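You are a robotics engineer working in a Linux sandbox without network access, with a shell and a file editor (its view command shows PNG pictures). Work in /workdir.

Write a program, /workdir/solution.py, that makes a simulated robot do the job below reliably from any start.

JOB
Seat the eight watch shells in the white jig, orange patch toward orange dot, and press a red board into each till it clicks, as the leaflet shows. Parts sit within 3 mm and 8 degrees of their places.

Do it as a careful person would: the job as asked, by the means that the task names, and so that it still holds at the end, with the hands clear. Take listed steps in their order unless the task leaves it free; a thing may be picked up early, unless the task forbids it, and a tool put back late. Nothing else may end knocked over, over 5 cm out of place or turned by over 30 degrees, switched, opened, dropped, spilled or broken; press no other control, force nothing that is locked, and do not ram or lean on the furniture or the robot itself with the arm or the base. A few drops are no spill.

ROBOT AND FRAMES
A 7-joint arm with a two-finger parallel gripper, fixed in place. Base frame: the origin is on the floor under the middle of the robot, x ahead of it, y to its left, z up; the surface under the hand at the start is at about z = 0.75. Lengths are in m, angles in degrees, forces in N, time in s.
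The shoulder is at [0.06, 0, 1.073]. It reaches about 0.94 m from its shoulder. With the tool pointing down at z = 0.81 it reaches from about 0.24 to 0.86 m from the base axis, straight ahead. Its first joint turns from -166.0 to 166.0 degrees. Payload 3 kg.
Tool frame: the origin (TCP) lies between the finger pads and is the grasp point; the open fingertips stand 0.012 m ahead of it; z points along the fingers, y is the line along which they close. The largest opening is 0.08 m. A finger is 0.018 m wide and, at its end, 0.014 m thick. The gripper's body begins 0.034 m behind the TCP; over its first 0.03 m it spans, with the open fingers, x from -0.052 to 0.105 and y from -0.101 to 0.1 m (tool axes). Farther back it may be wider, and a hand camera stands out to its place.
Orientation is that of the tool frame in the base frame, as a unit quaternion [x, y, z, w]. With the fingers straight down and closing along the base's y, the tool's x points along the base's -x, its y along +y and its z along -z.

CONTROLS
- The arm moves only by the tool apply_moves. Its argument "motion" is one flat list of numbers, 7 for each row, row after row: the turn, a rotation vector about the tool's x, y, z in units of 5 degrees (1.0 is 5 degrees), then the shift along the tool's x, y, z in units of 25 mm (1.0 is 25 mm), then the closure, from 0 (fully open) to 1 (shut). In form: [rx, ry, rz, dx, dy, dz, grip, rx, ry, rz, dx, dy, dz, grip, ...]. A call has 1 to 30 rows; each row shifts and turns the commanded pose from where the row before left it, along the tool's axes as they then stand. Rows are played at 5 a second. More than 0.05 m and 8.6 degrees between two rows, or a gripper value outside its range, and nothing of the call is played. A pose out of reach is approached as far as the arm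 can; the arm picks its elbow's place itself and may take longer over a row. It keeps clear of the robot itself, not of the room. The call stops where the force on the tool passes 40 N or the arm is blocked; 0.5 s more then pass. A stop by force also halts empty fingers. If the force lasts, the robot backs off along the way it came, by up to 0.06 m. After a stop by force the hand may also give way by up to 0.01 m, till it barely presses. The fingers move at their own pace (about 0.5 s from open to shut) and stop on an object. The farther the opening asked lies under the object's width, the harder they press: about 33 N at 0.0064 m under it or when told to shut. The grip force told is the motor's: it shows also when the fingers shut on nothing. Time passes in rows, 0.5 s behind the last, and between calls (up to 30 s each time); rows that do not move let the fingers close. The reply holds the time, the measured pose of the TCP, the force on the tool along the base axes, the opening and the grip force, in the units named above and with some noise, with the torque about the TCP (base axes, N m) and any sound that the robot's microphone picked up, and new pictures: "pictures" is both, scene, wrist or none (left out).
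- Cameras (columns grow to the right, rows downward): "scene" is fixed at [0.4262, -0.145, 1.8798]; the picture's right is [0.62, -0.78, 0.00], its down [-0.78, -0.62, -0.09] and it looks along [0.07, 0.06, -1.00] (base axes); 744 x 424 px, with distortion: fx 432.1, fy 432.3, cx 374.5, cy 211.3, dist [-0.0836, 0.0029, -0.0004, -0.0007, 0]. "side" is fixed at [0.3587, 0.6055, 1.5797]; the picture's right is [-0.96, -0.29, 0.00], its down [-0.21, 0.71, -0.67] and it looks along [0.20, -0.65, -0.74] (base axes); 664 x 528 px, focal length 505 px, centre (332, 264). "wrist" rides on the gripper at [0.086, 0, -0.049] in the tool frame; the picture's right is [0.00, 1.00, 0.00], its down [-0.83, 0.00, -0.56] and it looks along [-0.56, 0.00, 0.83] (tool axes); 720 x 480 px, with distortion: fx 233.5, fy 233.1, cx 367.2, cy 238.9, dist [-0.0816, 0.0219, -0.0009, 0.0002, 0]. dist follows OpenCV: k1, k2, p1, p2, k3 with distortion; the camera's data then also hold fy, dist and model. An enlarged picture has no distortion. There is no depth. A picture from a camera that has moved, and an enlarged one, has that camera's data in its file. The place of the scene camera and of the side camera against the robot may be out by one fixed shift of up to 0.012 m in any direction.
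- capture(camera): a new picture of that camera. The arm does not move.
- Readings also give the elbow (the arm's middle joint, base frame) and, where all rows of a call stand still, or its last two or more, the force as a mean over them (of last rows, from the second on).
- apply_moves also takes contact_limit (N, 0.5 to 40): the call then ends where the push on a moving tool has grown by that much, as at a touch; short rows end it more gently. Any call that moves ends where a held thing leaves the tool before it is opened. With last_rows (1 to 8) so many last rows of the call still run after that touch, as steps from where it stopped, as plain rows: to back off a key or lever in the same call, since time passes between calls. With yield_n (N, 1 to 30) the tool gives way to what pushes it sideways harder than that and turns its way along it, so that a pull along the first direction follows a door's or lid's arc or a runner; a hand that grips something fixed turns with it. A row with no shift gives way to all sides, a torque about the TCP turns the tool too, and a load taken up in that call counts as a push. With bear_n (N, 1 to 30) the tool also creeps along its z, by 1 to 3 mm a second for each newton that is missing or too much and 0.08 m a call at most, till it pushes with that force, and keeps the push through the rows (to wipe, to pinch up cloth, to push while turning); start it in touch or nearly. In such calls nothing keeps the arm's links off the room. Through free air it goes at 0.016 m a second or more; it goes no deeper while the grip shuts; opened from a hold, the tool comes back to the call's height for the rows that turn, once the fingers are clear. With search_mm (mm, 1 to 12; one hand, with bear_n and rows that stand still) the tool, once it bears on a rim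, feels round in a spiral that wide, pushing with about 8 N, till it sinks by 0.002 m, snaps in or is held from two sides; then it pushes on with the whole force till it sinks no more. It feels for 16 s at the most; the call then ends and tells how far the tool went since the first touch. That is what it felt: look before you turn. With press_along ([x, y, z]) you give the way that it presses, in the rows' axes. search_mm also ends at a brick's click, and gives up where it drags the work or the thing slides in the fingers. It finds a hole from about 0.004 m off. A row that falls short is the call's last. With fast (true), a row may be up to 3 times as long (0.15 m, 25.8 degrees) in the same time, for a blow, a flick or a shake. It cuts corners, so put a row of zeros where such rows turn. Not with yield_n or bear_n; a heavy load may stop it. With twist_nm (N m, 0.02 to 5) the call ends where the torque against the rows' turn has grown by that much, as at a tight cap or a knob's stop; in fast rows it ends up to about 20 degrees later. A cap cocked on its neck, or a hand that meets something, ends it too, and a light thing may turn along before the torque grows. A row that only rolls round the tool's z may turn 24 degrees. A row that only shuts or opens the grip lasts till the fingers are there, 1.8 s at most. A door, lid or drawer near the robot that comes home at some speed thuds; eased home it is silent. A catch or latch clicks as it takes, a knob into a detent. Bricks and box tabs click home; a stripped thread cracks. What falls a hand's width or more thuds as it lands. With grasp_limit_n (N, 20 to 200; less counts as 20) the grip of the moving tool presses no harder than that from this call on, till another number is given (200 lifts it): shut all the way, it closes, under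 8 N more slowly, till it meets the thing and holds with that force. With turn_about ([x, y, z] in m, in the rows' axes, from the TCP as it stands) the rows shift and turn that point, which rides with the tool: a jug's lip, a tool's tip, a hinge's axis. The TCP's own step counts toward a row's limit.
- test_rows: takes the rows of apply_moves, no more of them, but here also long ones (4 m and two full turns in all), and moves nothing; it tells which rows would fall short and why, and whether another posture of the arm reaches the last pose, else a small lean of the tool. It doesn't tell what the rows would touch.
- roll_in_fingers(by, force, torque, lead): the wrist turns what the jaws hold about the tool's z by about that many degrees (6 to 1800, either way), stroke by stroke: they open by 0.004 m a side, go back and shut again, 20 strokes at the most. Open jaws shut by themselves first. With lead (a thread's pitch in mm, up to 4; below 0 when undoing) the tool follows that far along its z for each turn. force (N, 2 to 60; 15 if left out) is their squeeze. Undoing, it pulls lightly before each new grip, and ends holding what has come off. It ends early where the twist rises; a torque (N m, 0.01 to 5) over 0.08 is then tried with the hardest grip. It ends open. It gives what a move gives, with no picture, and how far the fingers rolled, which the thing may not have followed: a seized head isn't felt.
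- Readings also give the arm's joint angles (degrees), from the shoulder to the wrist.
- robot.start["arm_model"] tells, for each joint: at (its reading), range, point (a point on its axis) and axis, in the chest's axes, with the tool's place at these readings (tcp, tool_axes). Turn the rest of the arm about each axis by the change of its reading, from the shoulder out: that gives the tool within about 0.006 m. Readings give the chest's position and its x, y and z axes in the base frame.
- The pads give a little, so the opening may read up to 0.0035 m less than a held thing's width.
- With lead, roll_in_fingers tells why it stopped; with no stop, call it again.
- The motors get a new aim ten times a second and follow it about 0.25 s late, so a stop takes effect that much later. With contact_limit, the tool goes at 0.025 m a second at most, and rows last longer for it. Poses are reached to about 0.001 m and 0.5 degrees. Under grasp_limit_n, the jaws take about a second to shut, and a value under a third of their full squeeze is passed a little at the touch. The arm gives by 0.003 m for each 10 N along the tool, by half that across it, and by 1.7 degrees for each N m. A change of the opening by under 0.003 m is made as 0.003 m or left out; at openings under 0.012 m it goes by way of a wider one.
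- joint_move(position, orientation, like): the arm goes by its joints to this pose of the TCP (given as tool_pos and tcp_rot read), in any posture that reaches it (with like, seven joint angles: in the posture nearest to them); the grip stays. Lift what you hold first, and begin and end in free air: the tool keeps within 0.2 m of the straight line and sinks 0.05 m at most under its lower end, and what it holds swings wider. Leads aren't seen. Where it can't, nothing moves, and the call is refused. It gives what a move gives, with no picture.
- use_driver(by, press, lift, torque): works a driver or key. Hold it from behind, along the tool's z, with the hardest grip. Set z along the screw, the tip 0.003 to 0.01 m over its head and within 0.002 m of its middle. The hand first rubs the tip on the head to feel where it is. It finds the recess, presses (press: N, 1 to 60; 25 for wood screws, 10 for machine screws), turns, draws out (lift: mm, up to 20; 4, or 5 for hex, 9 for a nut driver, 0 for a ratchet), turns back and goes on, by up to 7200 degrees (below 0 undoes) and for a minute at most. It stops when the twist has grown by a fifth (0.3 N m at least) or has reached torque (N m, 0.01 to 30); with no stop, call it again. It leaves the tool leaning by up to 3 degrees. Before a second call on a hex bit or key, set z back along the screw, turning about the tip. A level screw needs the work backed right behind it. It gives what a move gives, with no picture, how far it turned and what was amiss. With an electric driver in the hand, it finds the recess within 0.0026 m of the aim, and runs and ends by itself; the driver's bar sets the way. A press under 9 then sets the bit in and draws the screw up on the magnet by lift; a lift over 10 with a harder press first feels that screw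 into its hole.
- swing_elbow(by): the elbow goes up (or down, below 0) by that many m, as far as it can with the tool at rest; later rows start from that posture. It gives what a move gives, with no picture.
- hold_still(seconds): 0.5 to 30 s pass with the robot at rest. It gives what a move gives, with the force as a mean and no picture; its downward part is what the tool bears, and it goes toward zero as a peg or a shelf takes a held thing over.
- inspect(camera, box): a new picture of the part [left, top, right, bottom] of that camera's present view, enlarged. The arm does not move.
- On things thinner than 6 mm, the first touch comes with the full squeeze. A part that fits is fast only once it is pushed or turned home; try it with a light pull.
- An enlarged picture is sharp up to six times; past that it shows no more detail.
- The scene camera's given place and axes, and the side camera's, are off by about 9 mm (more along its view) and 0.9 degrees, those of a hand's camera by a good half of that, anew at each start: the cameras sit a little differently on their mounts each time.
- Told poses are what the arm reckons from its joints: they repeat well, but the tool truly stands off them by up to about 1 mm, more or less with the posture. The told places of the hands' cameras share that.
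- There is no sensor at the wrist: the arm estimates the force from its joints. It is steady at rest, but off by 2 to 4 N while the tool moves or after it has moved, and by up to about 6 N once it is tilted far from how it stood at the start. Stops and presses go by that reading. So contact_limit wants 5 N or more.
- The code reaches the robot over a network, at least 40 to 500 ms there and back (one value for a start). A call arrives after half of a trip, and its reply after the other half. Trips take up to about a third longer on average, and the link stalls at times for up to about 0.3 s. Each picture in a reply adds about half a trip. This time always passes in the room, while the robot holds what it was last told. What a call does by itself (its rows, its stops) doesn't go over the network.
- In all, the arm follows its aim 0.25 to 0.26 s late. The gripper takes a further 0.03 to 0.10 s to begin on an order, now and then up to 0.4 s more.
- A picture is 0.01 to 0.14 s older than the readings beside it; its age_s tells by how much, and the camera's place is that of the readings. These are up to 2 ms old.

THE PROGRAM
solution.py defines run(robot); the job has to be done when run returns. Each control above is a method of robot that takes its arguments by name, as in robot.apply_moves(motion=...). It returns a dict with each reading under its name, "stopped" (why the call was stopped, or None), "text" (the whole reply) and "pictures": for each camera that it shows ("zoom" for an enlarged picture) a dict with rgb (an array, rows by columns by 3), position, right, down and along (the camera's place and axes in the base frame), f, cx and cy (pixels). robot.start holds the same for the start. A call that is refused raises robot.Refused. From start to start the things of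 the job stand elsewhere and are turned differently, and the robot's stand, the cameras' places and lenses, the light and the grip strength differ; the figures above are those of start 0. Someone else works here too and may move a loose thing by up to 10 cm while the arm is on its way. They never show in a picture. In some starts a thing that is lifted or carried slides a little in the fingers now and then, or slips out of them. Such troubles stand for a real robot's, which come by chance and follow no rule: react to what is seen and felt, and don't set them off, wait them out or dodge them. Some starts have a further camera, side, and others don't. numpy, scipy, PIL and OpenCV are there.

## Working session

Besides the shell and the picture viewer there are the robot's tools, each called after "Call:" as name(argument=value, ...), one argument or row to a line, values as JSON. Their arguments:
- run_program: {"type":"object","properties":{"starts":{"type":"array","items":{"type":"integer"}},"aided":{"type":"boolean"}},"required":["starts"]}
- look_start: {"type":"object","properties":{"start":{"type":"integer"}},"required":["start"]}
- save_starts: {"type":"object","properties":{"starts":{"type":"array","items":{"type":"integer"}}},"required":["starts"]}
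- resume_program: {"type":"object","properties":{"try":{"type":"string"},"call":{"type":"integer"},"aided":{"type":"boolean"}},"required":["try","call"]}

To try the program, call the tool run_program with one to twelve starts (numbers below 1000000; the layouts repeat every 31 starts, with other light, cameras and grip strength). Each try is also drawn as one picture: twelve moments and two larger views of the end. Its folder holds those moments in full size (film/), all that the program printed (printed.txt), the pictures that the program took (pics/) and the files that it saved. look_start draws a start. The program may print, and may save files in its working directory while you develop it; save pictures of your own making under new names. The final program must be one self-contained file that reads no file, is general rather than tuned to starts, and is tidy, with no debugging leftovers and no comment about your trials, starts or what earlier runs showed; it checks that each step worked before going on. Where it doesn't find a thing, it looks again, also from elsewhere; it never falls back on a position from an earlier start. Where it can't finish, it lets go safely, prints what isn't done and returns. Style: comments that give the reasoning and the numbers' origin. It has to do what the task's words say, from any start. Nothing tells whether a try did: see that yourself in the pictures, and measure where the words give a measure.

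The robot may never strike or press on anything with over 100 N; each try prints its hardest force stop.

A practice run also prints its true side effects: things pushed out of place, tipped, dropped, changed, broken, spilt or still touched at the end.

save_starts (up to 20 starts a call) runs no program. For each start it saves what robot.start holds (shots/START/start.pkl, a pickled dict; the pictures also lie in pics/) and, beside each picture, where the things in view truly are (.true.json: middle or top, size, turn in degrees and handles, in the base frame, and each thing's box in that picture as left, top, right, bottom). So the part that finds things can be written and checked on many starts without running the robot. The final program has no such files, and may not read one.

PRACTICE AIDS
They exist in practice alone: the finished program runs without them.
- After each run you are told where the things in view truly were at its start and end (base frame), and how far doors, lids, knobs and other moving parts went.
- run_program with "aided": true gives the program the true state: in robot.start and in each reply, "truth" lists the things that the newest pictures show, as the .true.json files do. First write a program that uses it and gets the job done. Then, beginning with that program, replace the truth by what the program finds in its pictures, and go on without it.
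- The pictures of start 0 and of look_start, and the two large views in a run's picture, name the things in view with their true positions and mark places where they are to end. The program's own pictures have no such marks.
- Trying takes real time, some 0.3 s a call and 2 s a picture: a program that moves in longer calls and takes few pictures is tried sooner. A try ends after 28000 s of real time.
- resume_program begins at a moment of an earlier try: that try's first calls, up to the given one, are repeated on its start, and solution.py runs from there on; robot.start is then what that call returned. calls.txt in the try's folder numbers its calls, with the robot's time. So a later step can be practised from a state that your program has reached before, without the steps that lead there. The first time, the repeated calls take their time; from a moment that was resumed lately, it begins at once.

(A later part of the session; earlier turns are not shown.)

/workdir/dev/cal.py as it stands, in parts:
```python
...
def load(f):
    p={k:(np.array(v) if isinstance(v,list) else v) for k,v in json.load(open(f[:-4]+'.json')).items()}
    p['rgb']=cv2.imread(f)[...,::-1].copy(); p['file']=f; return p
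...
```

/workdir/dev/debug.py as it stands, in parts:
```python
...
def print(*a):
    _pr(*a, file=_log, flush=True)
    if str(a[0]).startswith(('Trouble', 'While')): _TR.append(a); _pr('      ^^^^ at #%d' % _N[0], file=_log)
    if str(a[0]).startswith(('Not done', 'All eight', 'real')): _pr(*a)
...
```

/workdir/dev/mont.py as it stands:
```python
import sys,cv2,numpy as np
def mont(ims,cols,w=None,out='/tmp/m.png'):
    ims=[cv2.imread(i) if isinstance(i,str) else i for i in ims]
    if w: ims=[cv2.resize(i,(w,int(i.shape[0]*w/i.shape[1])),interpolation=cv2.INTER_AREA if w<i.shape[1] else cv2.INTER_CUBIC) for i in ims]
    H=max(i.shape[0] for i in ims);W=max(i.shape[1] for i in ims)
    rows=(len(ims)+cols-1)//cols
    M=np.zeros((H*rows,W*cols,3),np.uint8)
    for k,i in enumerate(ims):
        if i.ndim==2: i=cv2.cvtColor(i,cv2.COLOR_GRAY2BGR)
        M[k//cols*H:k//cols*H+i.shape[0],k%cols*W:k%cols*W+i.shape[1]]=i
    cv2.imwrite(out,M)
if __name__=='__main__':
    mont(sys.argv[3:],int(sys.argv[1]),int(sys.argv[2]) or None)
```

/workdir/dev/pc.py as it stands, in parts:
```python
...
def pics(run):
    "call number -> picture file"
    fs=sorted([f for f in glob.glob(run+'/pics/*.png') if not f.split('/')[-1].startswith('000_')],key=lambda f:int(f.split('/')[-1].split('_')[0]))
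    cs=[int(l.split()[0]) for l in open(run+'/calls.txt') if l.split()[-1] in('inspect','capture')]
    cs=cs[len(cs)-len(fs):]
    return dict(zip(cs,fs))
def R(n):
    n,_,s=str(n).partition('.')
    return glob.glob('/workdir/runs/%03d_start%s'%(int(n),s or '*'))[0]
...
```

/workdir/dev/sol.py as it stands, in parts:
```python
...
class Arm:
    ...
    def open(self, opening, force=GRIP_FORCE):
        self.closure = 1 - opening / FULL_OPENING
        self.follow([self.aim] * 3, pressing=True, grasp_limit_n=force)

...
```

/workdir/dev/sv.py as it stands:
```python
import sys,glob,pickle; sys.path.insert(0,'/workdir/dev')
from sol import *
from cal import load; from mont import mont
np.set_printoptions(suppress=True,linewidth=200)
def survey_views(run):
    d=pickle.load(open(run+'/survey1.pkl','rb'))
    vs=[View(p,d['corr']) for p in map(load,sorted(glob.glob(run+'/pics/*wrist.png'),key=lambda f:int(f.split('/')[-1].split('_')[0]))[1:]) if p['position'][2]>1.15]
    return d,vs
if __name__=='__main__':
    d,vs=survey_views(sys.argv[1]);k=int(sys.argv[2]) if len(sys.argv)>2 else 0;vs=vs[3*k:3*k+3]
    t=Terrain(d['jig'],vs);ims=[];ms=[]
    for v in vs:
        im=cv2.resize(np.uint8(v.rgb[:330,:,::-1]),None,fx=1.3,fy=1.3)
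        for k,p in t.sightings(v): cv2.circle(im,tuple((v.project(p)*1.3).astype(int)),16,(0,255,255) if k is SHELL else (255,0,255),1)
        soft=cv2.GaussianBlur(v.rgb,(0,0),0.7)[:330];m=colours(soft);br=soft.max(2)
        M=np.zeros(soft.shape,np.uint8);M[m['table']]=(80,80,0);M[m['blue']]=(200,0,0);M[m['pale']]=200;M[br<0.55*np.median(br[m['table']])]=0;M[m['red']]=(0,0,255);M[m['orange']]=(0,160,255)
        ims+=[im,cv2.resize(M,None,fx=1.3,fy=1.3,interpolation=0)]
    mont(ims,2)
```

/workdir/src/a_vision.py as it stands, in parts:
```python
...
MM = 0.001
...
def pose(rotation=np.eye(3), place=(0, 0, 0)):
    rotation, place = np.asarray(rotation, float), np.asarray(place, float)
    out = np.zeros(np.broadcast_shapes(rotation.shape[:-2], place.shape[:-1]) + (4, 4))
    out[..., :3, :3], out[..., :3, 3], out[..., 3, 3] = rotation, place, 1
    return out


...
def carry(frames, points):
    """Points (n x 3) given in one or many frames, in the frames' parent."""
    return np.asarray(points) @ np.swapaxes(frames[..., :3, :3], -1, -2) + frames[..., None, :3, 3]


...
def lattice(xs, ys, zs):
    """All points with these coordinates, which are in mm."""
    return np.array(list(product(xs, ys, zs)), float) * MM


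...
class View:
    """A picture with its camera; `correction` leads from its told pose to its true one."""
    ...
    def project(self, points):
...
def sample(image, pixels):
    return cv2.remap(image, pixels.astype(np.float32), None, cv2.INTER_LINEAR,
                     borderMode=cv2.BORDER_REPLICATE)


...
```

```bash
cd /workdir && for s in 4 35; do echo "#### $s"; grep -E "@@|^While|\^\^|stopped=[^N]" runs/034_start$s/log.txt | grep -v "GRASP w [1-4]\.. z \[-0.2[0-9]* .*-0.9[3-9]*\]" | cut -c1-190; done
```

```text
#### 4
  99.2 #47    follow stopped=stopped in row 10: the force on the tool changed by as much as was asked; the commanded pose now lies on the row's line, as far along as the tool got heard=None 
Trouble @@ the hand touched something on its way to the board
      ^^^^ at #47
 174.8 #84    grasp @@ GRASP w 3.0 z [-0.11 -0.01 -0.99] x [ 0.11 -0.99 -0.  ] spare [   0.218   11.41    23.387 -149.449]
@@ ======= trial 1 [ 856.8 -294.6  749.9] yaw 75.0 tilt 0.0 cost inf # 87
@@ PUSH touch [-2.  7.  3.] tilt 42 F [-1.   1.6  3.7] [-5.4 -0.5  6.9] move [97. 32. -0.] err [-7.1 10.5  0. ] yaw -5.9 tilt 0.3
@@ cost now 239.66491253788922
Trouble @@ the board didn't slide along
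      ^^^^ at #118
Trouble @@ the board didn't slide along
      ^^^^ at #158
 475.8 #195    grasp @@ GRASP w 2.7 z [-0.02 -0.38 -0.93] x [ 0.55 -0.78  0.31] spare [   0.056    6.311   23.842 -155.947]
@@ ======= trial 4 [ 855.9 -266.   749.9] yaw 124.8 tilt 0.0 cost 122.96217235245963 # 198
@@ PUSH touch [-10.   7.   3.] tilt 42 F [1.6 0.6 1.5] [-3.9 -1.5  5. ] move [96. 60. -0.] err [-1.  27.3  0.4] yaw 5.1 tilt 0.4
@@ cost now 35.05522951916815
 547.5 #224    grasp @@ GRASP w 3.0 z [-0.14 -0.6  -0.78] x [ 0.22 -0.79  0.57] spare [  0.052  47.226  22.037 107.952]
@@ ======= trial 5 [ 836.8 -334.3  749.9] yaw 66.8 tilt 0.0 cost 198.56528256984404 # 248
@@ PUSH touch [-10.   7.   3.] tilt 24 F [-0.6 -0.4  2.7] [-2.7 -1.3  4.8] move [77. -6. -0.] err [-2.   8.7 -0.2] yaw 3.6 tilt 0.4
@@ cost now 182.7846363566608
 657.0 #272    slide @@ SLID [ 828.  -332.8  750. ] yaw 70.3 tilt 0.3 -> [ 812.1 -361.3  750.1] yaw 70.7 tilt 0.2
 673.2 #279    grasp @@ GRASP w 3.0 z [-0.08 -0.32 -0.94] x [ 0.13 -0.94  0.31] spare [   0.025    3.901   34.988 -142.066]
@@ ======= trial 6 [ 854.  -369.4  749.9] yaw 62.0 tilt 0.0 cost inf # 282
@@ PUSH touch [-10.   7.   3.] tilt 36 F [-1.1  0.6  3.6] [-2.9  0.2  3.5] move [ 94. -42.  -0.] err [-3.1 14.3  0.5] yaw -1.8 tilt 0.4
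@@ cost now 99.9014129592247
 734.5 #306    grasp @@ GRASP w 3.9 z [ 0.07 -0.4  -0.91] x [ 0.08 -0.91  0.41] spare [   0.007    1.798   35.048 -135.913]
@@ ======= trial 7 [ 865.2 -354.9  749.9] yaw 64.6 tilt 0.0 cost inf # 309
@@ PUSH touch [-10.   7.   3.] tilt 30 F [ 0.3 -0.5  2.8] [-3.9  1.5  7.5] move [105. -27.  -0.] err [-3.1 16.7  0.6] yaw 5.1 tilt 0.6
@@ cost now 218.79673427621626
 812.1 #338    slide @@ SLID [ 848.8 -350.5  750.7] yaw 69.9 tilt 0.3 -> [ 830.2 -366.3  749.8] yaw 71.7 tilt 0.1
 830.1 #345    grasp @@ GRASP w 3.0 z [-0.06 -0.42 -0.91] x [ 0.14 -0.9   0.41] spare [   0.022    1.815   28.316 -145.991]
@@ ======= trial 8 [ 860.5 -315.8  749.9] yaw 71.3 tilt 0.0 cost inf # 348
@@ PUSH touch [-2.  7.  3.] tilt 42 F [-0.8  0.9  3.4] [-3.8 -1.9  2.8] move [102.  11.  -0.] err [-15.3  20.6  -0.3] yaw 16.0 tilt 0.2
@@ cost now 94.90072908989622
 909.1 #375    grasp @@ GRASP w 2.7 z [ 0.09 -0.53 -0.84] x [ 0.54 -0.69  0.49] spare [  0.039  32.239  19.972 141.181]
@@ ======= trial 9 [ 860.7 -351.7  749.9] yaw 82.6 tilt 0.0 cost 121.72210471853728 # 398
@@ PUSH touch [-2.  7.  3.] tilt 48 F [-0.9  0.5  3.6] [-1.2 -0.5  6.8] move [101. -25.   0.] err [ 2.4 24.1  1.3] yaw 5.0 tilt 0.2
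@@ cost now 89.41029067993746
1028.9 #424    grasp @@ GRASP w 2.7 z [ 0.09 -0.53 -0.84] x [ 0.54 -0.69  0.49] spare [  0.03   30.727  22.752 140.217]
@@ ======= trial 10 [ 822.7 -269.3  749.9] yaw 93.7 tilt 0.0 cost 217.33861108120598 # 447
@@ PUSH touch [-2.  7.  3.] tilt 42 F [-1.2  0.9  2.8] [-2.4 -3.6  3.8] move [63. 58.  0.] err [-7.6  8.9  0. ] yaw -4.0 tilt 0.3
@@ cost now 111.0447691230087
1141.9 #472    grasp @@ GRASP w 2.7 z [-0.2  -0.33 -0.92] x [-0.17  0.94 -0.3 ] spare [ 0.069 10.997 20.57  30.289]
@@ ======= trial 11 [ 811.5 -292.7  749.9] yaw 73.0 tilt 0.0 cost 142.56576362130687 # 495
@@ PUSH touch [-2.  7.  3.] tilt 36 F [0.4 0.6 1.7] [-1.7 -1.1  4.9] move [52. 35.  0.] err [-9.4 10.1 -0.1] yaw -20.7 tilt 0.1
@@ cost now 158.1446085059158
#### 35
Trouble @@ the hand touched something on its way to the board
      ^^^^ at #49
Trouble @@ the hand touched something on its way to the board
      ^^^^ at #89
 243.7 #123    grasp @@ GRASP w 2.9 z [-0.18  0.38 -0.9 ] x [0.18 0.92 0.35] spare [ 0.141  9.438 56.746 49.941]
@@ ======= trial 2 [ 842.7 -297.8  750.4] yaw 72.6 tilt 0.0 cost 175.23615524441735 # 145
@@ PUSH touch [-2.  7.  3.] tilt 42 F [-0.8  1.   3.4] [-4.4 -2.7  4.8] move [82. 29.  0.] err [-5.4  6.4  0.6] yaw -5.9 tilt 0.2
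@@ cost now 209.25978535336407
Trouble @@ the board didn't slide along
      ^^^^ at #175
Trouble @@ the board didn't slide along
      ^^^^ at #212
Trouble @@ the board didn't slide along
      ^^^^ at #248
 688.6 #283    slide @@ SLID [ 821.4 -322.4  750.5] yaw 66.9 tilt 0.3 -> [ 816.1 -331.6  750.6] yaw 66.7 tilt 0.1
 703.4 #289    grasp @@ GRASP w 16.6 z [-0.18 -0.29 -0.94] x [-0.98 -0.04  0.2 ] spare [  0.024  12.547  37.529 -33.95 ]
@@ ======= trial 6 [ 832.2 -261.9  750.4] yaw 85.8 tilt 0.0 cost 251.66701153601463 # 309
@@ PUSH touch [-10.   7.   3.] tilt 42 F [-1.5  1.1  3.6] [-2.5  0.6  0.5] move [72. 66.  0.] err [-20.2  15.9   0.6] yaw 11.7 tilt 0.0
@@ cost now 76.41557757993026
@@ ======= trial 7 [ 860.5 -262.7  750.4] yaw -120.9 tilt 0.0 cost 219.1256747499588 # 356
@@ PUSH touch [  5. -22.   4.] tilt 48 F [-0.8  0.4  4. ] [-3.3 -2.   5.3] move [101.  65.  -0.] err None
Trouble @@ lost
      ^^^^ at #378
@@ ======= trial 8 [ 818.9 -261.5  750.4] yaw 78.8 tilt 0.0 cost inf # 435
@@ PUSH touch [-2.  7.  3.] tilt 42 F [-1.4  0.5  3.7] [-2.5 -3.7  5. ] move [59. 66.  0.] err [-16.9  21.3   0.2] yaw -34.9 tilt 0.0
@@ cost now 160.73964790930233
1103.3 #463    slide @@ SLID [ 794.7 -274.   750.6] yaw 44.0 tilt 0.1 -> [ 728.9 -290.8  750.6] yaw 33.0 tilt 0.0
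1122.1 #470    grasp @@ GRASP w 2.7 z [-0.14 -0.21 -0.97] x [ 0.53 -0.84  0.11] spare [   0.07    13.342   41.647 -114.635]
@@ ======= trial 9 [ 838.4 -276.5  750.4] yaw -129.1 tilt 0.0 cost 113.13428611335198 # 473
@@ PUSH touch [  5. -22.   4.] tilt 42 F [ 0.4 -0.1  1.6] [-1.7 -0.9  3.5] move [78. 49. -0.] err None
Trouble @@ lost
      ^^^^ at #494
@@ ======= trial 10 [ 852.3 -260.5  750.4] yaw 86.4 tilt 0.0 cost inf # 528
1296.5 #544    follow stopped=stopped in row 11: the force on the tool passed its limit at 40 N (the readings are from after the stop); the commanded pose is now the measured one heard=None 
@@ PUSH touch [-10.   7.   3.] tilt 42 F [-1.1  0.8  3.5] [-0.8  1.7  1.3] move [92. 67.  0.] err None
Trouble @@ lost
      ^^^^ at #550
@@ ======= trial 11 [ 858.4 -354.9  750.4] yaw 64.6 tilt 0.0 cost inf # 587
@@ PUSH touch [-10.   7.   3.] tilt 48 F [0.8 0.1 4.2] [-4.   1.4  6.3] move [ 98. -28.   0.] err [-2.9 22.7  0.4] yaw 6.3 tilt 0.1
@@ cost now 169.41083176708952
```

```bash
cd /workdir && grep -B7 -A1 -E "^Trouble" runs/034_start4/log.txt | cut -c1-330; echo; grep -B3 -E "^Trouble" runs/034_start35/log.txt | cut -c1-330 | head -60; sed -n '541,546p' runs/034_start35/readings.txt; sed -n '108,114p' runs/034_start4/readings.txt
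```

```text
  76.5 #38    look_at board near [ 0.716 -0.069  0.756]: [717.7 -67.7 750.2] yaw -37.6 tilt 0.3 share 0.83
  82.1 #40    look_at board near [ 0.577 -0.457  0.756]: [ 575.1 -458.4  749.8] yaw -12.4 tilt 0.1 share 0.85
  85.5 #42    look_at board near [ 0.441 -0.45   0.756]: [ 441.8 -454.1  754.8] yaw 81.1 tilt 0.5 share 0.82
  85.5 #42    survey SURVEY blue ['[539.7 312.8 749.9] yaw 14.1 tilt 0.0', '[ 537.  -342.4  749.9] yaw 1.2 tilt 0.0'] leaflet [[0.802, 0.211, 0.75], [0.807, -0.219, 0.75]] parts Counter({'board': 8})
  94.4 #45    look_again board: [ 624.8 -198.8  750. ] yaw 94.5 tilt 0.2 share 0.83 | vs guess [-0.3 -0.2 -0.5] yaw -0.0 tilt 0.1
  99.2 #47    follow stopped=stopped in row 10: the force on the tool changed by as much as was asked; the commanded pose now lies on the row's line, as far along as the tool got heard=None F [-0.2, -0.1, 2.7] at [0.6235, -0.1709, 0.7778] j [-6.6, 37.7, -8.5, 110.2, -7.8, 41.4, -17.6]
  99.2 #47    feel left [0.4 0.1 3.4] F [-0.2, -0.1, 2.7] stopped in row 10: the force on the tool changed by as much as was asked; the commanded pose now lies on the row's line, as far along as the tool got
Trouble @@ the hand touched something on its way to the board
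      ^^^^ at #47
--
 191.9 #95    look_again board: [ 759.5 -327.1  750.1] yaw 75.1 tilt 0.2 share 0.87 | vs guess [-0.2 -0.1 -0.2] yaw 0.2 tilt 0.3
 217.2 #100    feel left [ 0.7  0.2 -1.1] F [-1.0, 0.3, 0.9] 
 236.3 #107    look_at board near [ 0.857 -0.295  0.75 ]: [ 844.8 -298.8  750.2] yaw 69.3 tilt 0.1 share 0.78
@@ PUSH touch [-2.  7.  3.] tilt 42 F [-1.   1.6  3.7] [-5.4 -0.5  6.9] move [97. 32. -0.] err [-7.1 10.5  0. ] yaw -5.9 tilt 0.3
@@ cost now 239.66491253788922
 263.8 #111    feel left [-0.4 -0.3  1. ] F [-2.7, 2.0, 0.8] 
 284.3 #118    look_at board near [ 0.804 -0.372  0.75 ]: None share 0.00
Trouble @@ the board didn't slide along
      ^^^^ at #118
--
 326.1 #138    look_at board near [ 0.716 -0.067  0.756]: [717.8 -67.8 750.2] yaw -37.6 tilt 0.2 share 0.86
 330.2 #140    look_at board near [ 0.837 -0.299  0.756]: [ 843.  -302.6  750.1] yaw 69.1 tilt 0.2 share 0.77
 334.4 #142    look_at board near [ 0.577 -0.455  0.756]: [ 575.2 -458.3  750.2] yaw -12.3 tilt 0.1 share 0.84
 337.9 #144    look_at board near [ 0.441 -0.45   0.756]: [ 442.2 -454.1  754.4] yaw 81.0 tilt 0.6 share 0.82
 337.9 #144    survey SURVEY blue ['[539.9 313.7 749.9] yaw 14.1 tilt 0.0', '[ 537.1 -340.2  749.9] yaw 0.9 tilt 0.0'] leaflet [[0.8, 0.205, 0.75], [0.805, -0.225, 0.75]] parts Counter({'board': 8})
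 369.1 #149    feel left [0.8 0.8 0.5] F [-2.1, 0.8, 0.9] 
 395.1 #158    look_at board near [ 0.759 -0.312  0.75 ]: None share 0.49
Trouble @@ the board didn't slide along
      ^^^^ at #158

  84.6 #44    survey SURVEY blue ['[540.  312.2 750.4] yaw 14.4 tilt 0.0', '[ 538.3 -343.9  750.4] yaw 0.9 tilt 0.0'] leaflet [[0.801, 0.21, 0.75], [0.806, -0.22, 0.75]] parts Counter({'board': 8})
  92.6 #47    look_again board: [ 625.5 -198.7  750.2] yaw 94.5 tilt 0.3 share 0.82 | vs guess [ 0.2 -0.2 -0.7] yaw -0.0 tilt 0.2
  97.1 #49    feel left [1.  0.1 3.4] F [-1.5, 1.3, 6.7] 
Trouble @@ the hand touched something on its way to the board
--
 151.3 #79    survey SURVEY blue ['[538.9 311.4 750.4] yaw 14.1 tilt 0.0', '[ 537.7 -344.2  750.4] yaw 0.8 tilt 0.0'] leaflet [[0.8, 0.203, 0.75], [0.808, -0.226, 0.75]] parts Counter({'board': 8})
 163.9 #84    look_again board: [ 625.1 -199.5  750.3] yaw 94.6 tilt 0.3 share 0.85 | vs guess [-1.  -0.  -0.5] yaw -0.0 tilt 0.4
 173.0 #89    feel left [-0.2  0.4  3.2] F [-3.3, 1.1, 8.1] 
Trouble @@ the hand touched something on its way to the board
--
@@ cost now 209.25978535336407
 370.1 #169    feel left [0.3 0.5 0.8] F [0.3, 1.0, 1.3] 
 388.4 #175    look_at board near [ 0.79  -0.372  0.751]: None share 0.00
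Trouble @@ the board didn't slide along
--
 441.1 #202    survey SURVEY blue ['[539.7 312.1 750.4] yaw 14.3 tilt 0.0', '[ 537.9 -342.4  750.4] yaw 0.8 tilt 0.0'] leaflet [[0.8, 0.199, 0.75], [0.81, -0.231, 0.75]] parts Counter({'board': 8})
 469.6 #206    feel left [-0.9  0.1  0.4] F [-0.7, 0.2, 2.0] 
 489.1 #212    look_at board near [ 0.79  -0.372  0.751]: None share 0.24
Trouble @@ the board didn't slide along
--
 542.5 #238    survey SURVEY blue ['[538.4 311.4 750.4] yaw 14.1 tilt 0.0', '[ 537.5 -344.1  750.4] yaw 0.9 tilt 0.0'] leaflet [[0.802, 0.207, 0.75], [0.808, -0.223, 0.75]] parts Counter({'board': 8})
 571.9 #242    feel left [1.1 0.  0.4] F [-0.4, 0.5, 0.8] 
 589.8 #248    look_at board near [ 0.79  -0.372  0.751]: None share 0.24
Trouble @@ the board didn't slide along
--
 880.6 #369    feel left [0.7 1.  0.3] F [-0.2, -0.4, 0.5] 
 902.5 #378    look_at board near [ 0.861 -0.263  0.751]: None share 0.25
@@ PUSH touch [  5. -22.   4.] tilt 48 F [-0.8  0.4  4. ] [-3.3 -2.   5.3] move [101.  65.  -0.] err None
Trouble @@ lost
--
1158.3 #486    feel left [-0.3 -0.3 -0.1] F [-1.5, -0.4, 1.9] 
1179.2 #494    look_at board near [ 0.838 -0.277  0.751]: None share 0.41
@@ PUSH touch [  5. -22.   4.] tilt 42 F [ 0.4 -0.1  1.6] [-1.7 -0.9  3.5] move [78. 49. -0.] err None
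Trouble @@ lost
--
1296.5 #544    follow stopped=stopped in row 11: the force on the tool passed its limit at 40 N (the readings are from after the stop); the commanded pose is now the measured one heard=None F [-0.1, 1.1, 2.3] at [0.7811, -0.3163, 0.7675] j [-25.8, 62.3, -3.1, 71.8, 66.3, 40.9, 72.5]
1308.8 #550    look_at board near [ 0.852 -0.261  0.75 ]: None share 0.00
@@ PUSH touch [-10.   7.   3.] tilt 42 F [-1.1  0.8  3.5] [-0.8  1.7  1.3] move [92. 67.  0.] err None
Trouble @@ lost
541 apply_moves 25 [0.7515, -0.3377, 0.7973] [0.902, 0.242, 0.346, -0.094] [-0.1, 0.3, 0.3] 0.0 0.0 [-27.8, 55.8, -4.0, 79.0, 66.6, 42.7, 70.0] None
542 apply_moves 15 [0.7513, -0.3376, 0.7688] [0.902, 0.242, 0.346, -0.094] [0.7, -0.6, 1.0] 0.0 0.1 [-28.3, 59.3, -3.2, 76.8, 67.5, 41.8, 68.4] None
543 apply_moves 5 [0.7516, -0.3379, 0.7674] [0.901, 0.242, 0.347, -0.093] [-0.4, 0.2, 4.5] 0.0 0.0 [-28.3, 59.6, -3.2, 76.6, 67.5, 41.7, 68.3] None
544 apply_moves 29 [0.7811, -0.3163, 0.7675] [0.902, 0.242, 0.346, -0.094] [-0.1, 1.1, 2.3] 0.0 0.1 [-25.8, 62.3, -3.1, 71.8, 66.3, 40.9, 72.5] stopped in row 11: the force on the tool passed its limit at 40 N (the readings are from after the stop); the commanded pose is now the measured one
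545 apply_moves 4 [0.7805, -0.3168, 0.797] [0.902, 0.242, 0.346, -0.094] [0.5, 0.9, 0.5] 0.0 0.0 [-25.4, 58.5, -3.7, 74.5, 65.4, 41.7, 73.9] None
546 apply_moves 30 [0.7901, -0.2432, 0.8809] [0.411, 0.909, 0.056, 0.042] [0.0, -1.6, 1.1] 0.0 0.1 [-11.8, 50.4, -11.1, 72.3, 17.9, 53.7, 20.1] None
108 apply_moves 3 [0.7965, -0.2598, 0.8799] [0.259, 0.966, 0.001, 0.001] [-0.3, 0.1, 0.6] 0.0 26.4 [-11.9, 57.9, -13.4, 57.8, 12.5, 65.5, 5.7] None
109 apply_moves 30 [0.8351, -0.3034, 0.899] [0.901, 0.294, 0.319, -0.011] [-1.2, -0.2, 0.6] 0.0 26.7 [-17.6, 54.5, -9.9, 68.5, 54.0, 40.3, 84.8] None
110 apply_moves 10 [0.8397, -0.3089, 0.798] [0.919, 0.164, 0.353, -0.064] [-0.8, 1.6, -0.4] 0.0 26.1 [-21.3, 67.0, -4.6, 60.8, 62.8, 35.2, 89.8] None
111 apply_moves 15 [0.8396, -0.3089, 0.7699] [0.919, 0.164, 0.353, -0.064] [-2.7, 2.0, 0.8] 0.0 26.1 [-21.8, 71.0, -3.9, 57.3, 63.0, 34.5, 89.1] None
112 apply_moves 25 [0.7996, -0.3813, 0.7667] [0.92, 0.161, 0.353, -0.061] [-1.1, 1.9, 0.5] 0.0 25.9 [-27.1, 71.1, -6.2, 57.1, 64.9, 39.6, 84.3] None
113 apply_moves 4 [0.7996, -0.3804, 0.7975] [0.92, 0.162, 0.352, -0.061] [-1.3, 1.3, 0.6] 0.0 25.8 [-26.7, 66.7, -6.7, 60.9, 64.3, 40.2, 85.1] None
114 apply_moves 30 [0.7694, -0.3106, 0.8811] [0.501, 0.865, -0.002, 0.001] [0.8, -1.0, 0.8] 0.0 25.9 [-12.3, 56.7, -19.0, 61.3, 17.2, 64.5, 29.6] None
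```

```bash
cd /workdir/dev && cat pc.py; ls ../runs/034_start35/pics | awk -F_ '$1>=535 && $1<=590' | tr '\n' ' '; grep -A12 "#550$" ../runs/034_start35/log.txt | cut -c1-150; python3 pc.py 34.35 47 84 378 494 550
```

```text
import sys,glob; sys.path.insert(0,'/workdir/dev')
from mont import mont
def pics(run):
    "call number -> picture file"
    fs=sorted([f for f in glob.glob(run+'/pics/*.png') if not f.split('/')[-1].startswith('000_')],key=lambda f:int(f.split('/')[-1].split('_')[0]))
    cs=[int(l.split()[0]) for l in open(run+'/calls.txt') if l.split()[-1] in('inspect','capture')]
    cs=cs[len(cs)-len(fs):]
    return dict(zip(cs,fs))
def R(n):
    n,_,s=str(n).partition('.')
    return glob.glob('/workdir/runs/%03d_start%s'%(int(n),s or '*'))[0]
if __name__=='__main__':
    L=[]
    for a in sys.argv[1:]:
        if '.' in a: P=pics(R(a))
        else: L.append(P[max(c for c in P if c<=int(a))])
    mont(L,min(3,len(L)),560)
538_zoom.json 538_zoom.png 548_zoom.json 548_zoom.png 550_zoom.json 550_zoom.png 554_wrist.json 554_wrist.png 557_wrist.json 557_wrist.png 560_wrist.json 560_wrist.png 562_zoom.json 562_zoom.png 564_zoom.json 564_zoom.png 566_zoom.json 566_zoom.png 568_zoom.json 568_zoom.png 570_zoom.json 570_zoom.png 572_zoom.json 572_zoom.png 574_zoom.json 574_zoom.png 576_zoom.json 576_zoom.png 579_zoom.json 579_zoom.png 585_zoom.json 585_zoom.png 588_zoom.json 588_zoom.png       ^^^^ at #550
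1334.0 #561    look_at board near [ 0.52  -0.327  0.756]: [ 518.2 -329.2  759.8] yaw 18.6 tilt 15.0 share 0.79
1337.8 #564    look_at board near [ 0.424 -0.319  0.756]: [ 423.9 -313.7  761.3] yaw -131.9 tilt 19.6 share 0.83
1341.6 #567    look_at board near [ 0.432 -0.225  0.756]: [ 427.1 -225.5  751.8] yaw -66.9 tilt 3.4 share 0.90
1345.3 #569    look_at board near [ 0.537 -0.057  0.772]: [535.5 -57.7 762.5] yaw -54.2 tilt 0.4 share 0.89
1349.0 #571    look_at board near [ 0.72  -0.069  0.756]: [718.3 -68.  750.5] yaw -37.6 tilt 0.2 share 0.85
1353.1 #573    look_at board near [ 0.778 -0.309  0.756]: [ 782.7 -311.7  751.1] yaw 87.2 tilt 0.2 share 0.84
1357.3 #575    look_at board near [ 0.578 -0.455  0.756]: [ 575.7 -458.5  750.9] yaw -12.3 tilt 0.3 share 0.83
1360.6 #577    look_at board near [ 0.442 -0.451  0.756]: [ 442.6 -454.1  755.1] yaw 81.1 tilt 0.2 share 0.81
1360.6 #577    survey SURVEY blue ['[540.6 312.6 750.4] yaw 14.2 tilt 0.0', '[ 538.5 -341.9  750.4] yaw 0.8 tilt 0.0'] leaflet [[0.799, 0.2, 0.75], [0
1375.7 #581    look_again board: [ 782.7 -312.   750.4] yaw 87.3 tilt 0.1 share 0.87 | vs guess [-0.3  0.  -0.7] yaw 0.1 tilt 0.3
1380.2 #583    feel left [0.4 0.2 0.7] F [0.3, -0.7, 2.6] 
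1382.1 #584    grasp @@ GRASP w 2.9 z [-0.21 -0.24 -0.95] x [ 0.15 -0.97  0.21] spare [   0.073   12.57    26.459 -147.707]
```

View /tmp/m.png

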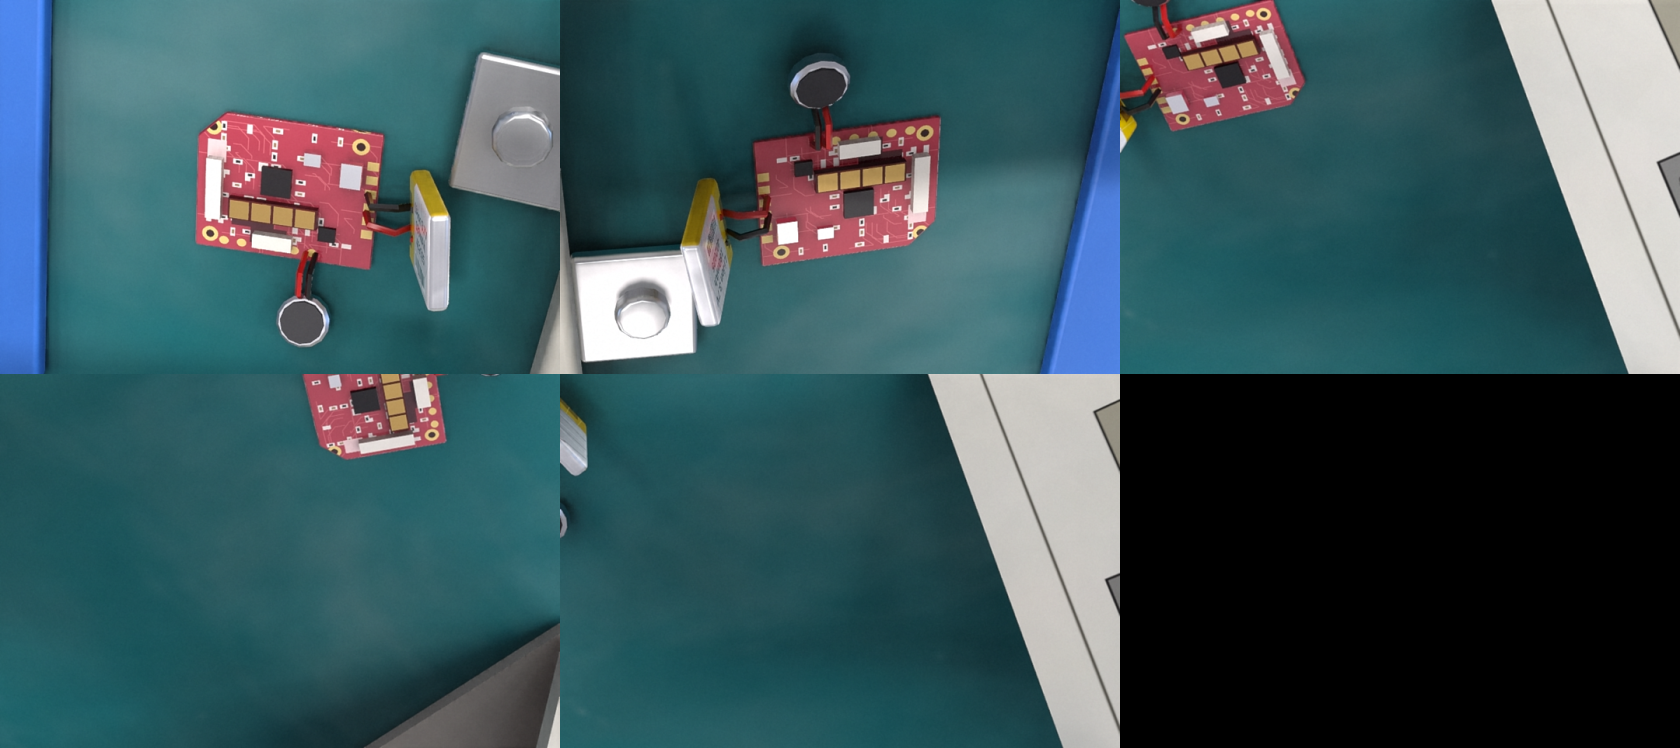

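```bash
cd /workdir/dev && cat > tb.py <<'E'
from sv import *
from pc import pics,R
run=R('34.35');P=pics(run);d=pickle.load(open(run+'/survey1.pkl','rb'))
vs=[View(load(P[max(c for c in P if c<=n)]),d['corr']) for n in (47,84)]
print([v.size for v in vs])
def tri(a,b):
    px=[np.array(a)*vs[0].size[0]/560,(np.array(b)-(560,0))*vs[1].size[0]/560]
    f=least_squares(lambda x:np.concatenate([v.project(carry(d['jig'],[x*MM])[0])-p for v,p in zip(vs,px)]),[170,0,0.]); return f.x.round(1),f.fun.round(1)
print('corner far',tri((452,186),(694,254)))
print('corner near',tri((482,54),(694,351)))
print('bolt',tri((525,136),(642,319)))
E
python3 tb.py
```

```text
[array([720, 482]), array([720, 482])]
corner far (array([174.5,   6.5,  -8.7]), array([-4.6, -0.6, -4.9,  0.6]))
corner near (array([174.3, -16.4,  -9.5]), array([-3.2, -0.4, -3.9,  0.5]))
bolt (array([164.8,  -5.5,  -6.8]), array([-3.7, -0.6, -4.1,  0.7]))
```

```bash
cd /workdir/dev && sed -n '45,48p' ../runs/034_start4/readings.txt | cut -c1-200; sed -n '48,49p;88,89p;121,123p' ../runs/034_start35/readings.txt | cut -c1-200; cat > tb2.py <<'E'
from sv import *
import re,ast
for run,ns in (('/workdir/runs/034_start4',(47,83)),('/workdir/runs/034_start35',(49,89,122))):
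    d=pickle.load(open(run+'/survey1.pkl','rb'))
    L=open(run+'/readings.txt').read().split('\n')
    for n in ns:
        a=[ast.literal_eval(x) for x in re.findall(r'\[[^\]]*\]',L[n-1])]; w=float(L[n-1].split(']')[3].split()[0])
        T=inv(d['jig'])@pose(Rotation.from_quat(a[1]).as_matrix(),a[0])
        print(n,w,(T[:3,3]*1000).round(1),T[:3,1].round(2),T[:3,2].round(2))
        print((carry(T,lattice((-9,9),(-w*500-13.5,-w*500,w*500,w*500+13.5),[12]))*1000).round(1).tolist())
E
python3 tb2.py; grep -A8 "624\.\|625\." ../runs/011_start4/log.txt | grep -E "feel|Trouble|pick" | head -5 | cut -c1-200
```

```text
45 inspect 0 None None None None None None None
46 apply_moves 4 [0.6265, -0.1687, 0.7938] [-0.083, 0.99, -0.061, -0.1] [-0.6, -0.7, 0.9] 0.015 0.0 [-6.3, 36.0, -8.6, 110.2, -7.7, 43.1, -17.2] None
47 apply_moves 10 [0.6235, -0.1709, 0.7778] [-0.088, 0.989, -0.061, -0.101] [-0.2, -0.1, 2.7] 0.015 0.0 [-6.6, 37.7, -8.5, 110.2, -7.8, 41.4, -17.6] stopped in row 10: the force on the tool changed by
48 apply_moves 4 [0.6234, -0.171, 0.8078] [-0.087, 0.989, -0.061, -0.101] [-0.7, -1.4, 0.0] 0.015 0.1 [-6.4, 34.0, -8.7, 111.2, -8.0, 44.1, -17.9] None
48 apply_moves 4 [0.6278, -0.1682, 0.7942] [-0.083, 0.99, -0.062, -0.098] [0.2, 0.7, 1.2] 0.0147 0.1 [0.0, 36.8, -14.9, 110.2, -2.0, 42.6, -20.7] None
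49 apply_moves 11 [0.6247, -0.1707, 0.7778] [-0.083, 0.99, -0.061, -0.097] [-1.5, 1.3, 6.7] 0.0149 0.4 [-0.7, 38.4, -14.4, 110.3, -1.6, 40.7, -21.1] None
88 apply_moves 4 [0.6222, -0.1695, 0.7925] [0.994, 0.091, 0.007, 0.053] [-0.4, 0.5, 1.4] 0.0147 0.1 [-23.6, 32.4, 6.5, 119.7, -20.0, 26.3, -190.9] None
89 apply_moves 10 [0.6224, -0.1714, 0.7763] [0.994, 0.092, 0.008, 0.051] [-3.3, 1.1, 8.1] 0.0147 0.8 [-23.5, 34.8, 6.1, 118.8, -20.6, 24.8, -190.5] None
121 apply_moves 4 [0.6315, -0.1676, 0.7937] [0.038, 0.976, -0.114, -0.183] [0.9, 0.4, 1.1] 0.0187 0.1 [-4.0, 41.5, -9.1, 99.5, -11.9, 58.9, 0.5] None
122 apply_moves 10 [0.6246, -0.1715, 0.7754] [0.038, 0.976, -0.114, -0.183] [1.2, -0.9, 1.4] 0.0187 0.0 [-4.4, 42.8, -9.3, 100.6, -12.1, 56.5, 0.7] None
123 apply_moves 3 [0.6246, -0.1715, 0.7756] [0.034, 0.976, -0.115, -0.184] [0.8, -0.1, 1.8] 0.0029 16.6 [-4.3, 42.7, -9.3, 100.7, -12.3, 56.4, 0.4] None
47 0.015 [174.   14.   15.9] [-0.98 -0.19 -0.1 ] [ 0.14 -0.19 -0.97]
[[194.7, 24.4, 4.5], [181.6, 21.9, 3.1], [166.9, 19.0, 1.5], [153.7, 16.5, 0.1], [197.7, 7.1, 8.3], [184.5, 4.5, 6.9], [169.9, 1.7, 5.3], [156.7, -0.9, 3.9]]
83 0.0138 [174.6  13.4  11.6] [0.98 0.19 0.11] [ 0.1   0.02 -0.99]
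[[157.7, 1.0, -2.6], [170.9, 3.6, -1.1], [184.3, 6.2, 0.4], [197.5, 8.8, 1.8], [154.3, 18.7, -2.5], [167.4, 21.2, -1.1], [180.9, 23.9, 0.4], [194.1, 26.4, 1.8]]
49 0.0149 [173.7  14.5  15.4] [-0.98 -0.18 -0.1 ] [ 0.14 -0.18 -0.97]
[[194.5, 24.7, 4.0], [181.2, 22.3, 2.6], [166.7, 19.7, 1.1], [153.4, 17.3, -0.3], [197.2, 7.3, 7.7], [184.0, 4.9, 6.3], [169.4, 2.3, 4.7], [156.2, -0.1, 3.3]]
89 0.0147 [174.4  12.2  13.9] [0.98 0.18 0.1 ] [ 0.1   0.03 -0.99]
[[156.9, -0.2, -0.3], [170.1, 2.3, 1.1], [184.4, 5.0, 2.6], [197.6, 7.4, 4.0], [153.5, 17.5, -0.2], [166.7, 20.0, 1.2], [181.1, 22.7, 2.7], [194.3, 25.1, 4.1]]
122 0.0187 [174.5  14.4  13. ] [-0.97  0.03 -0.24] [ 0.21 -0.37 -0.91]
[[200.2, 17.6, 4.3], [187.1, 18.1, 1.1], [168.9, 18.7, -3.3], [155.8, 19.1, -6.5], [198.1, 0.9, 10.6], [185.0, 1.3, 7.4], [166.9, 1.9, 3.0], [153.8, 2.3, -0.2]]
Trouble: stopped in row 21: the held thing left the tool; the commanded pose is now the measured one.
 810.3 #463    feel left [ 0.5  0.1 -0.1] F [-2.1, 0.1, 1.4] 
 815.4 #466    pick held [26.9  0.  20.9] yaw 0.0 tilt 6.0 w 16.2 joints [-31.7, 32.8, 13.7, 116.4, -3.5, 34.1, -111.4]
 829.4 #474    feel left [-0.4 -0.2 -0.2] F [-1.1, -0.9, 1.2] 
```

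```bash
cd /workdir/dev && cat > tb3.py <<'E'
from sv import *
ims=[]
for run in ('/workdir/runs/034_start35','/workdir/runs/027_start1'):
    d=pickle.load(open(run+'/survey1.pkl','rb'))
    fs=sorted(glob.glob(run+'/pics/*wrist.png'),key=lambda f:int(f.split('/')[-1].split('_')[0]))
    v=View(load(fs[6]),d['corr'])
    g=np.dstack(np.meshgrid(np.arange(-190,190,1/3)*MM,np.arange(100,-110,-1/3)*MM,[0.]))
    im=np.uint8(sample(v.rgb,v.project(carry(d['jig'],g))))[...,::-1].copy()
    print(carry(inv(d['jig']),[v.pose[:3,3]]))
    cv2.rectangle(im,(40*3,24*3),(340*3,184*3),(0,0,255),1)
    ims.append(im)
mont(ims,1,1140)
E
python3 tb3.py
```

```text
[[ 0.00295025 -0.08381052  0.16170499]]
[[-0.00023472 -0.08490423  0.16107821]]
```

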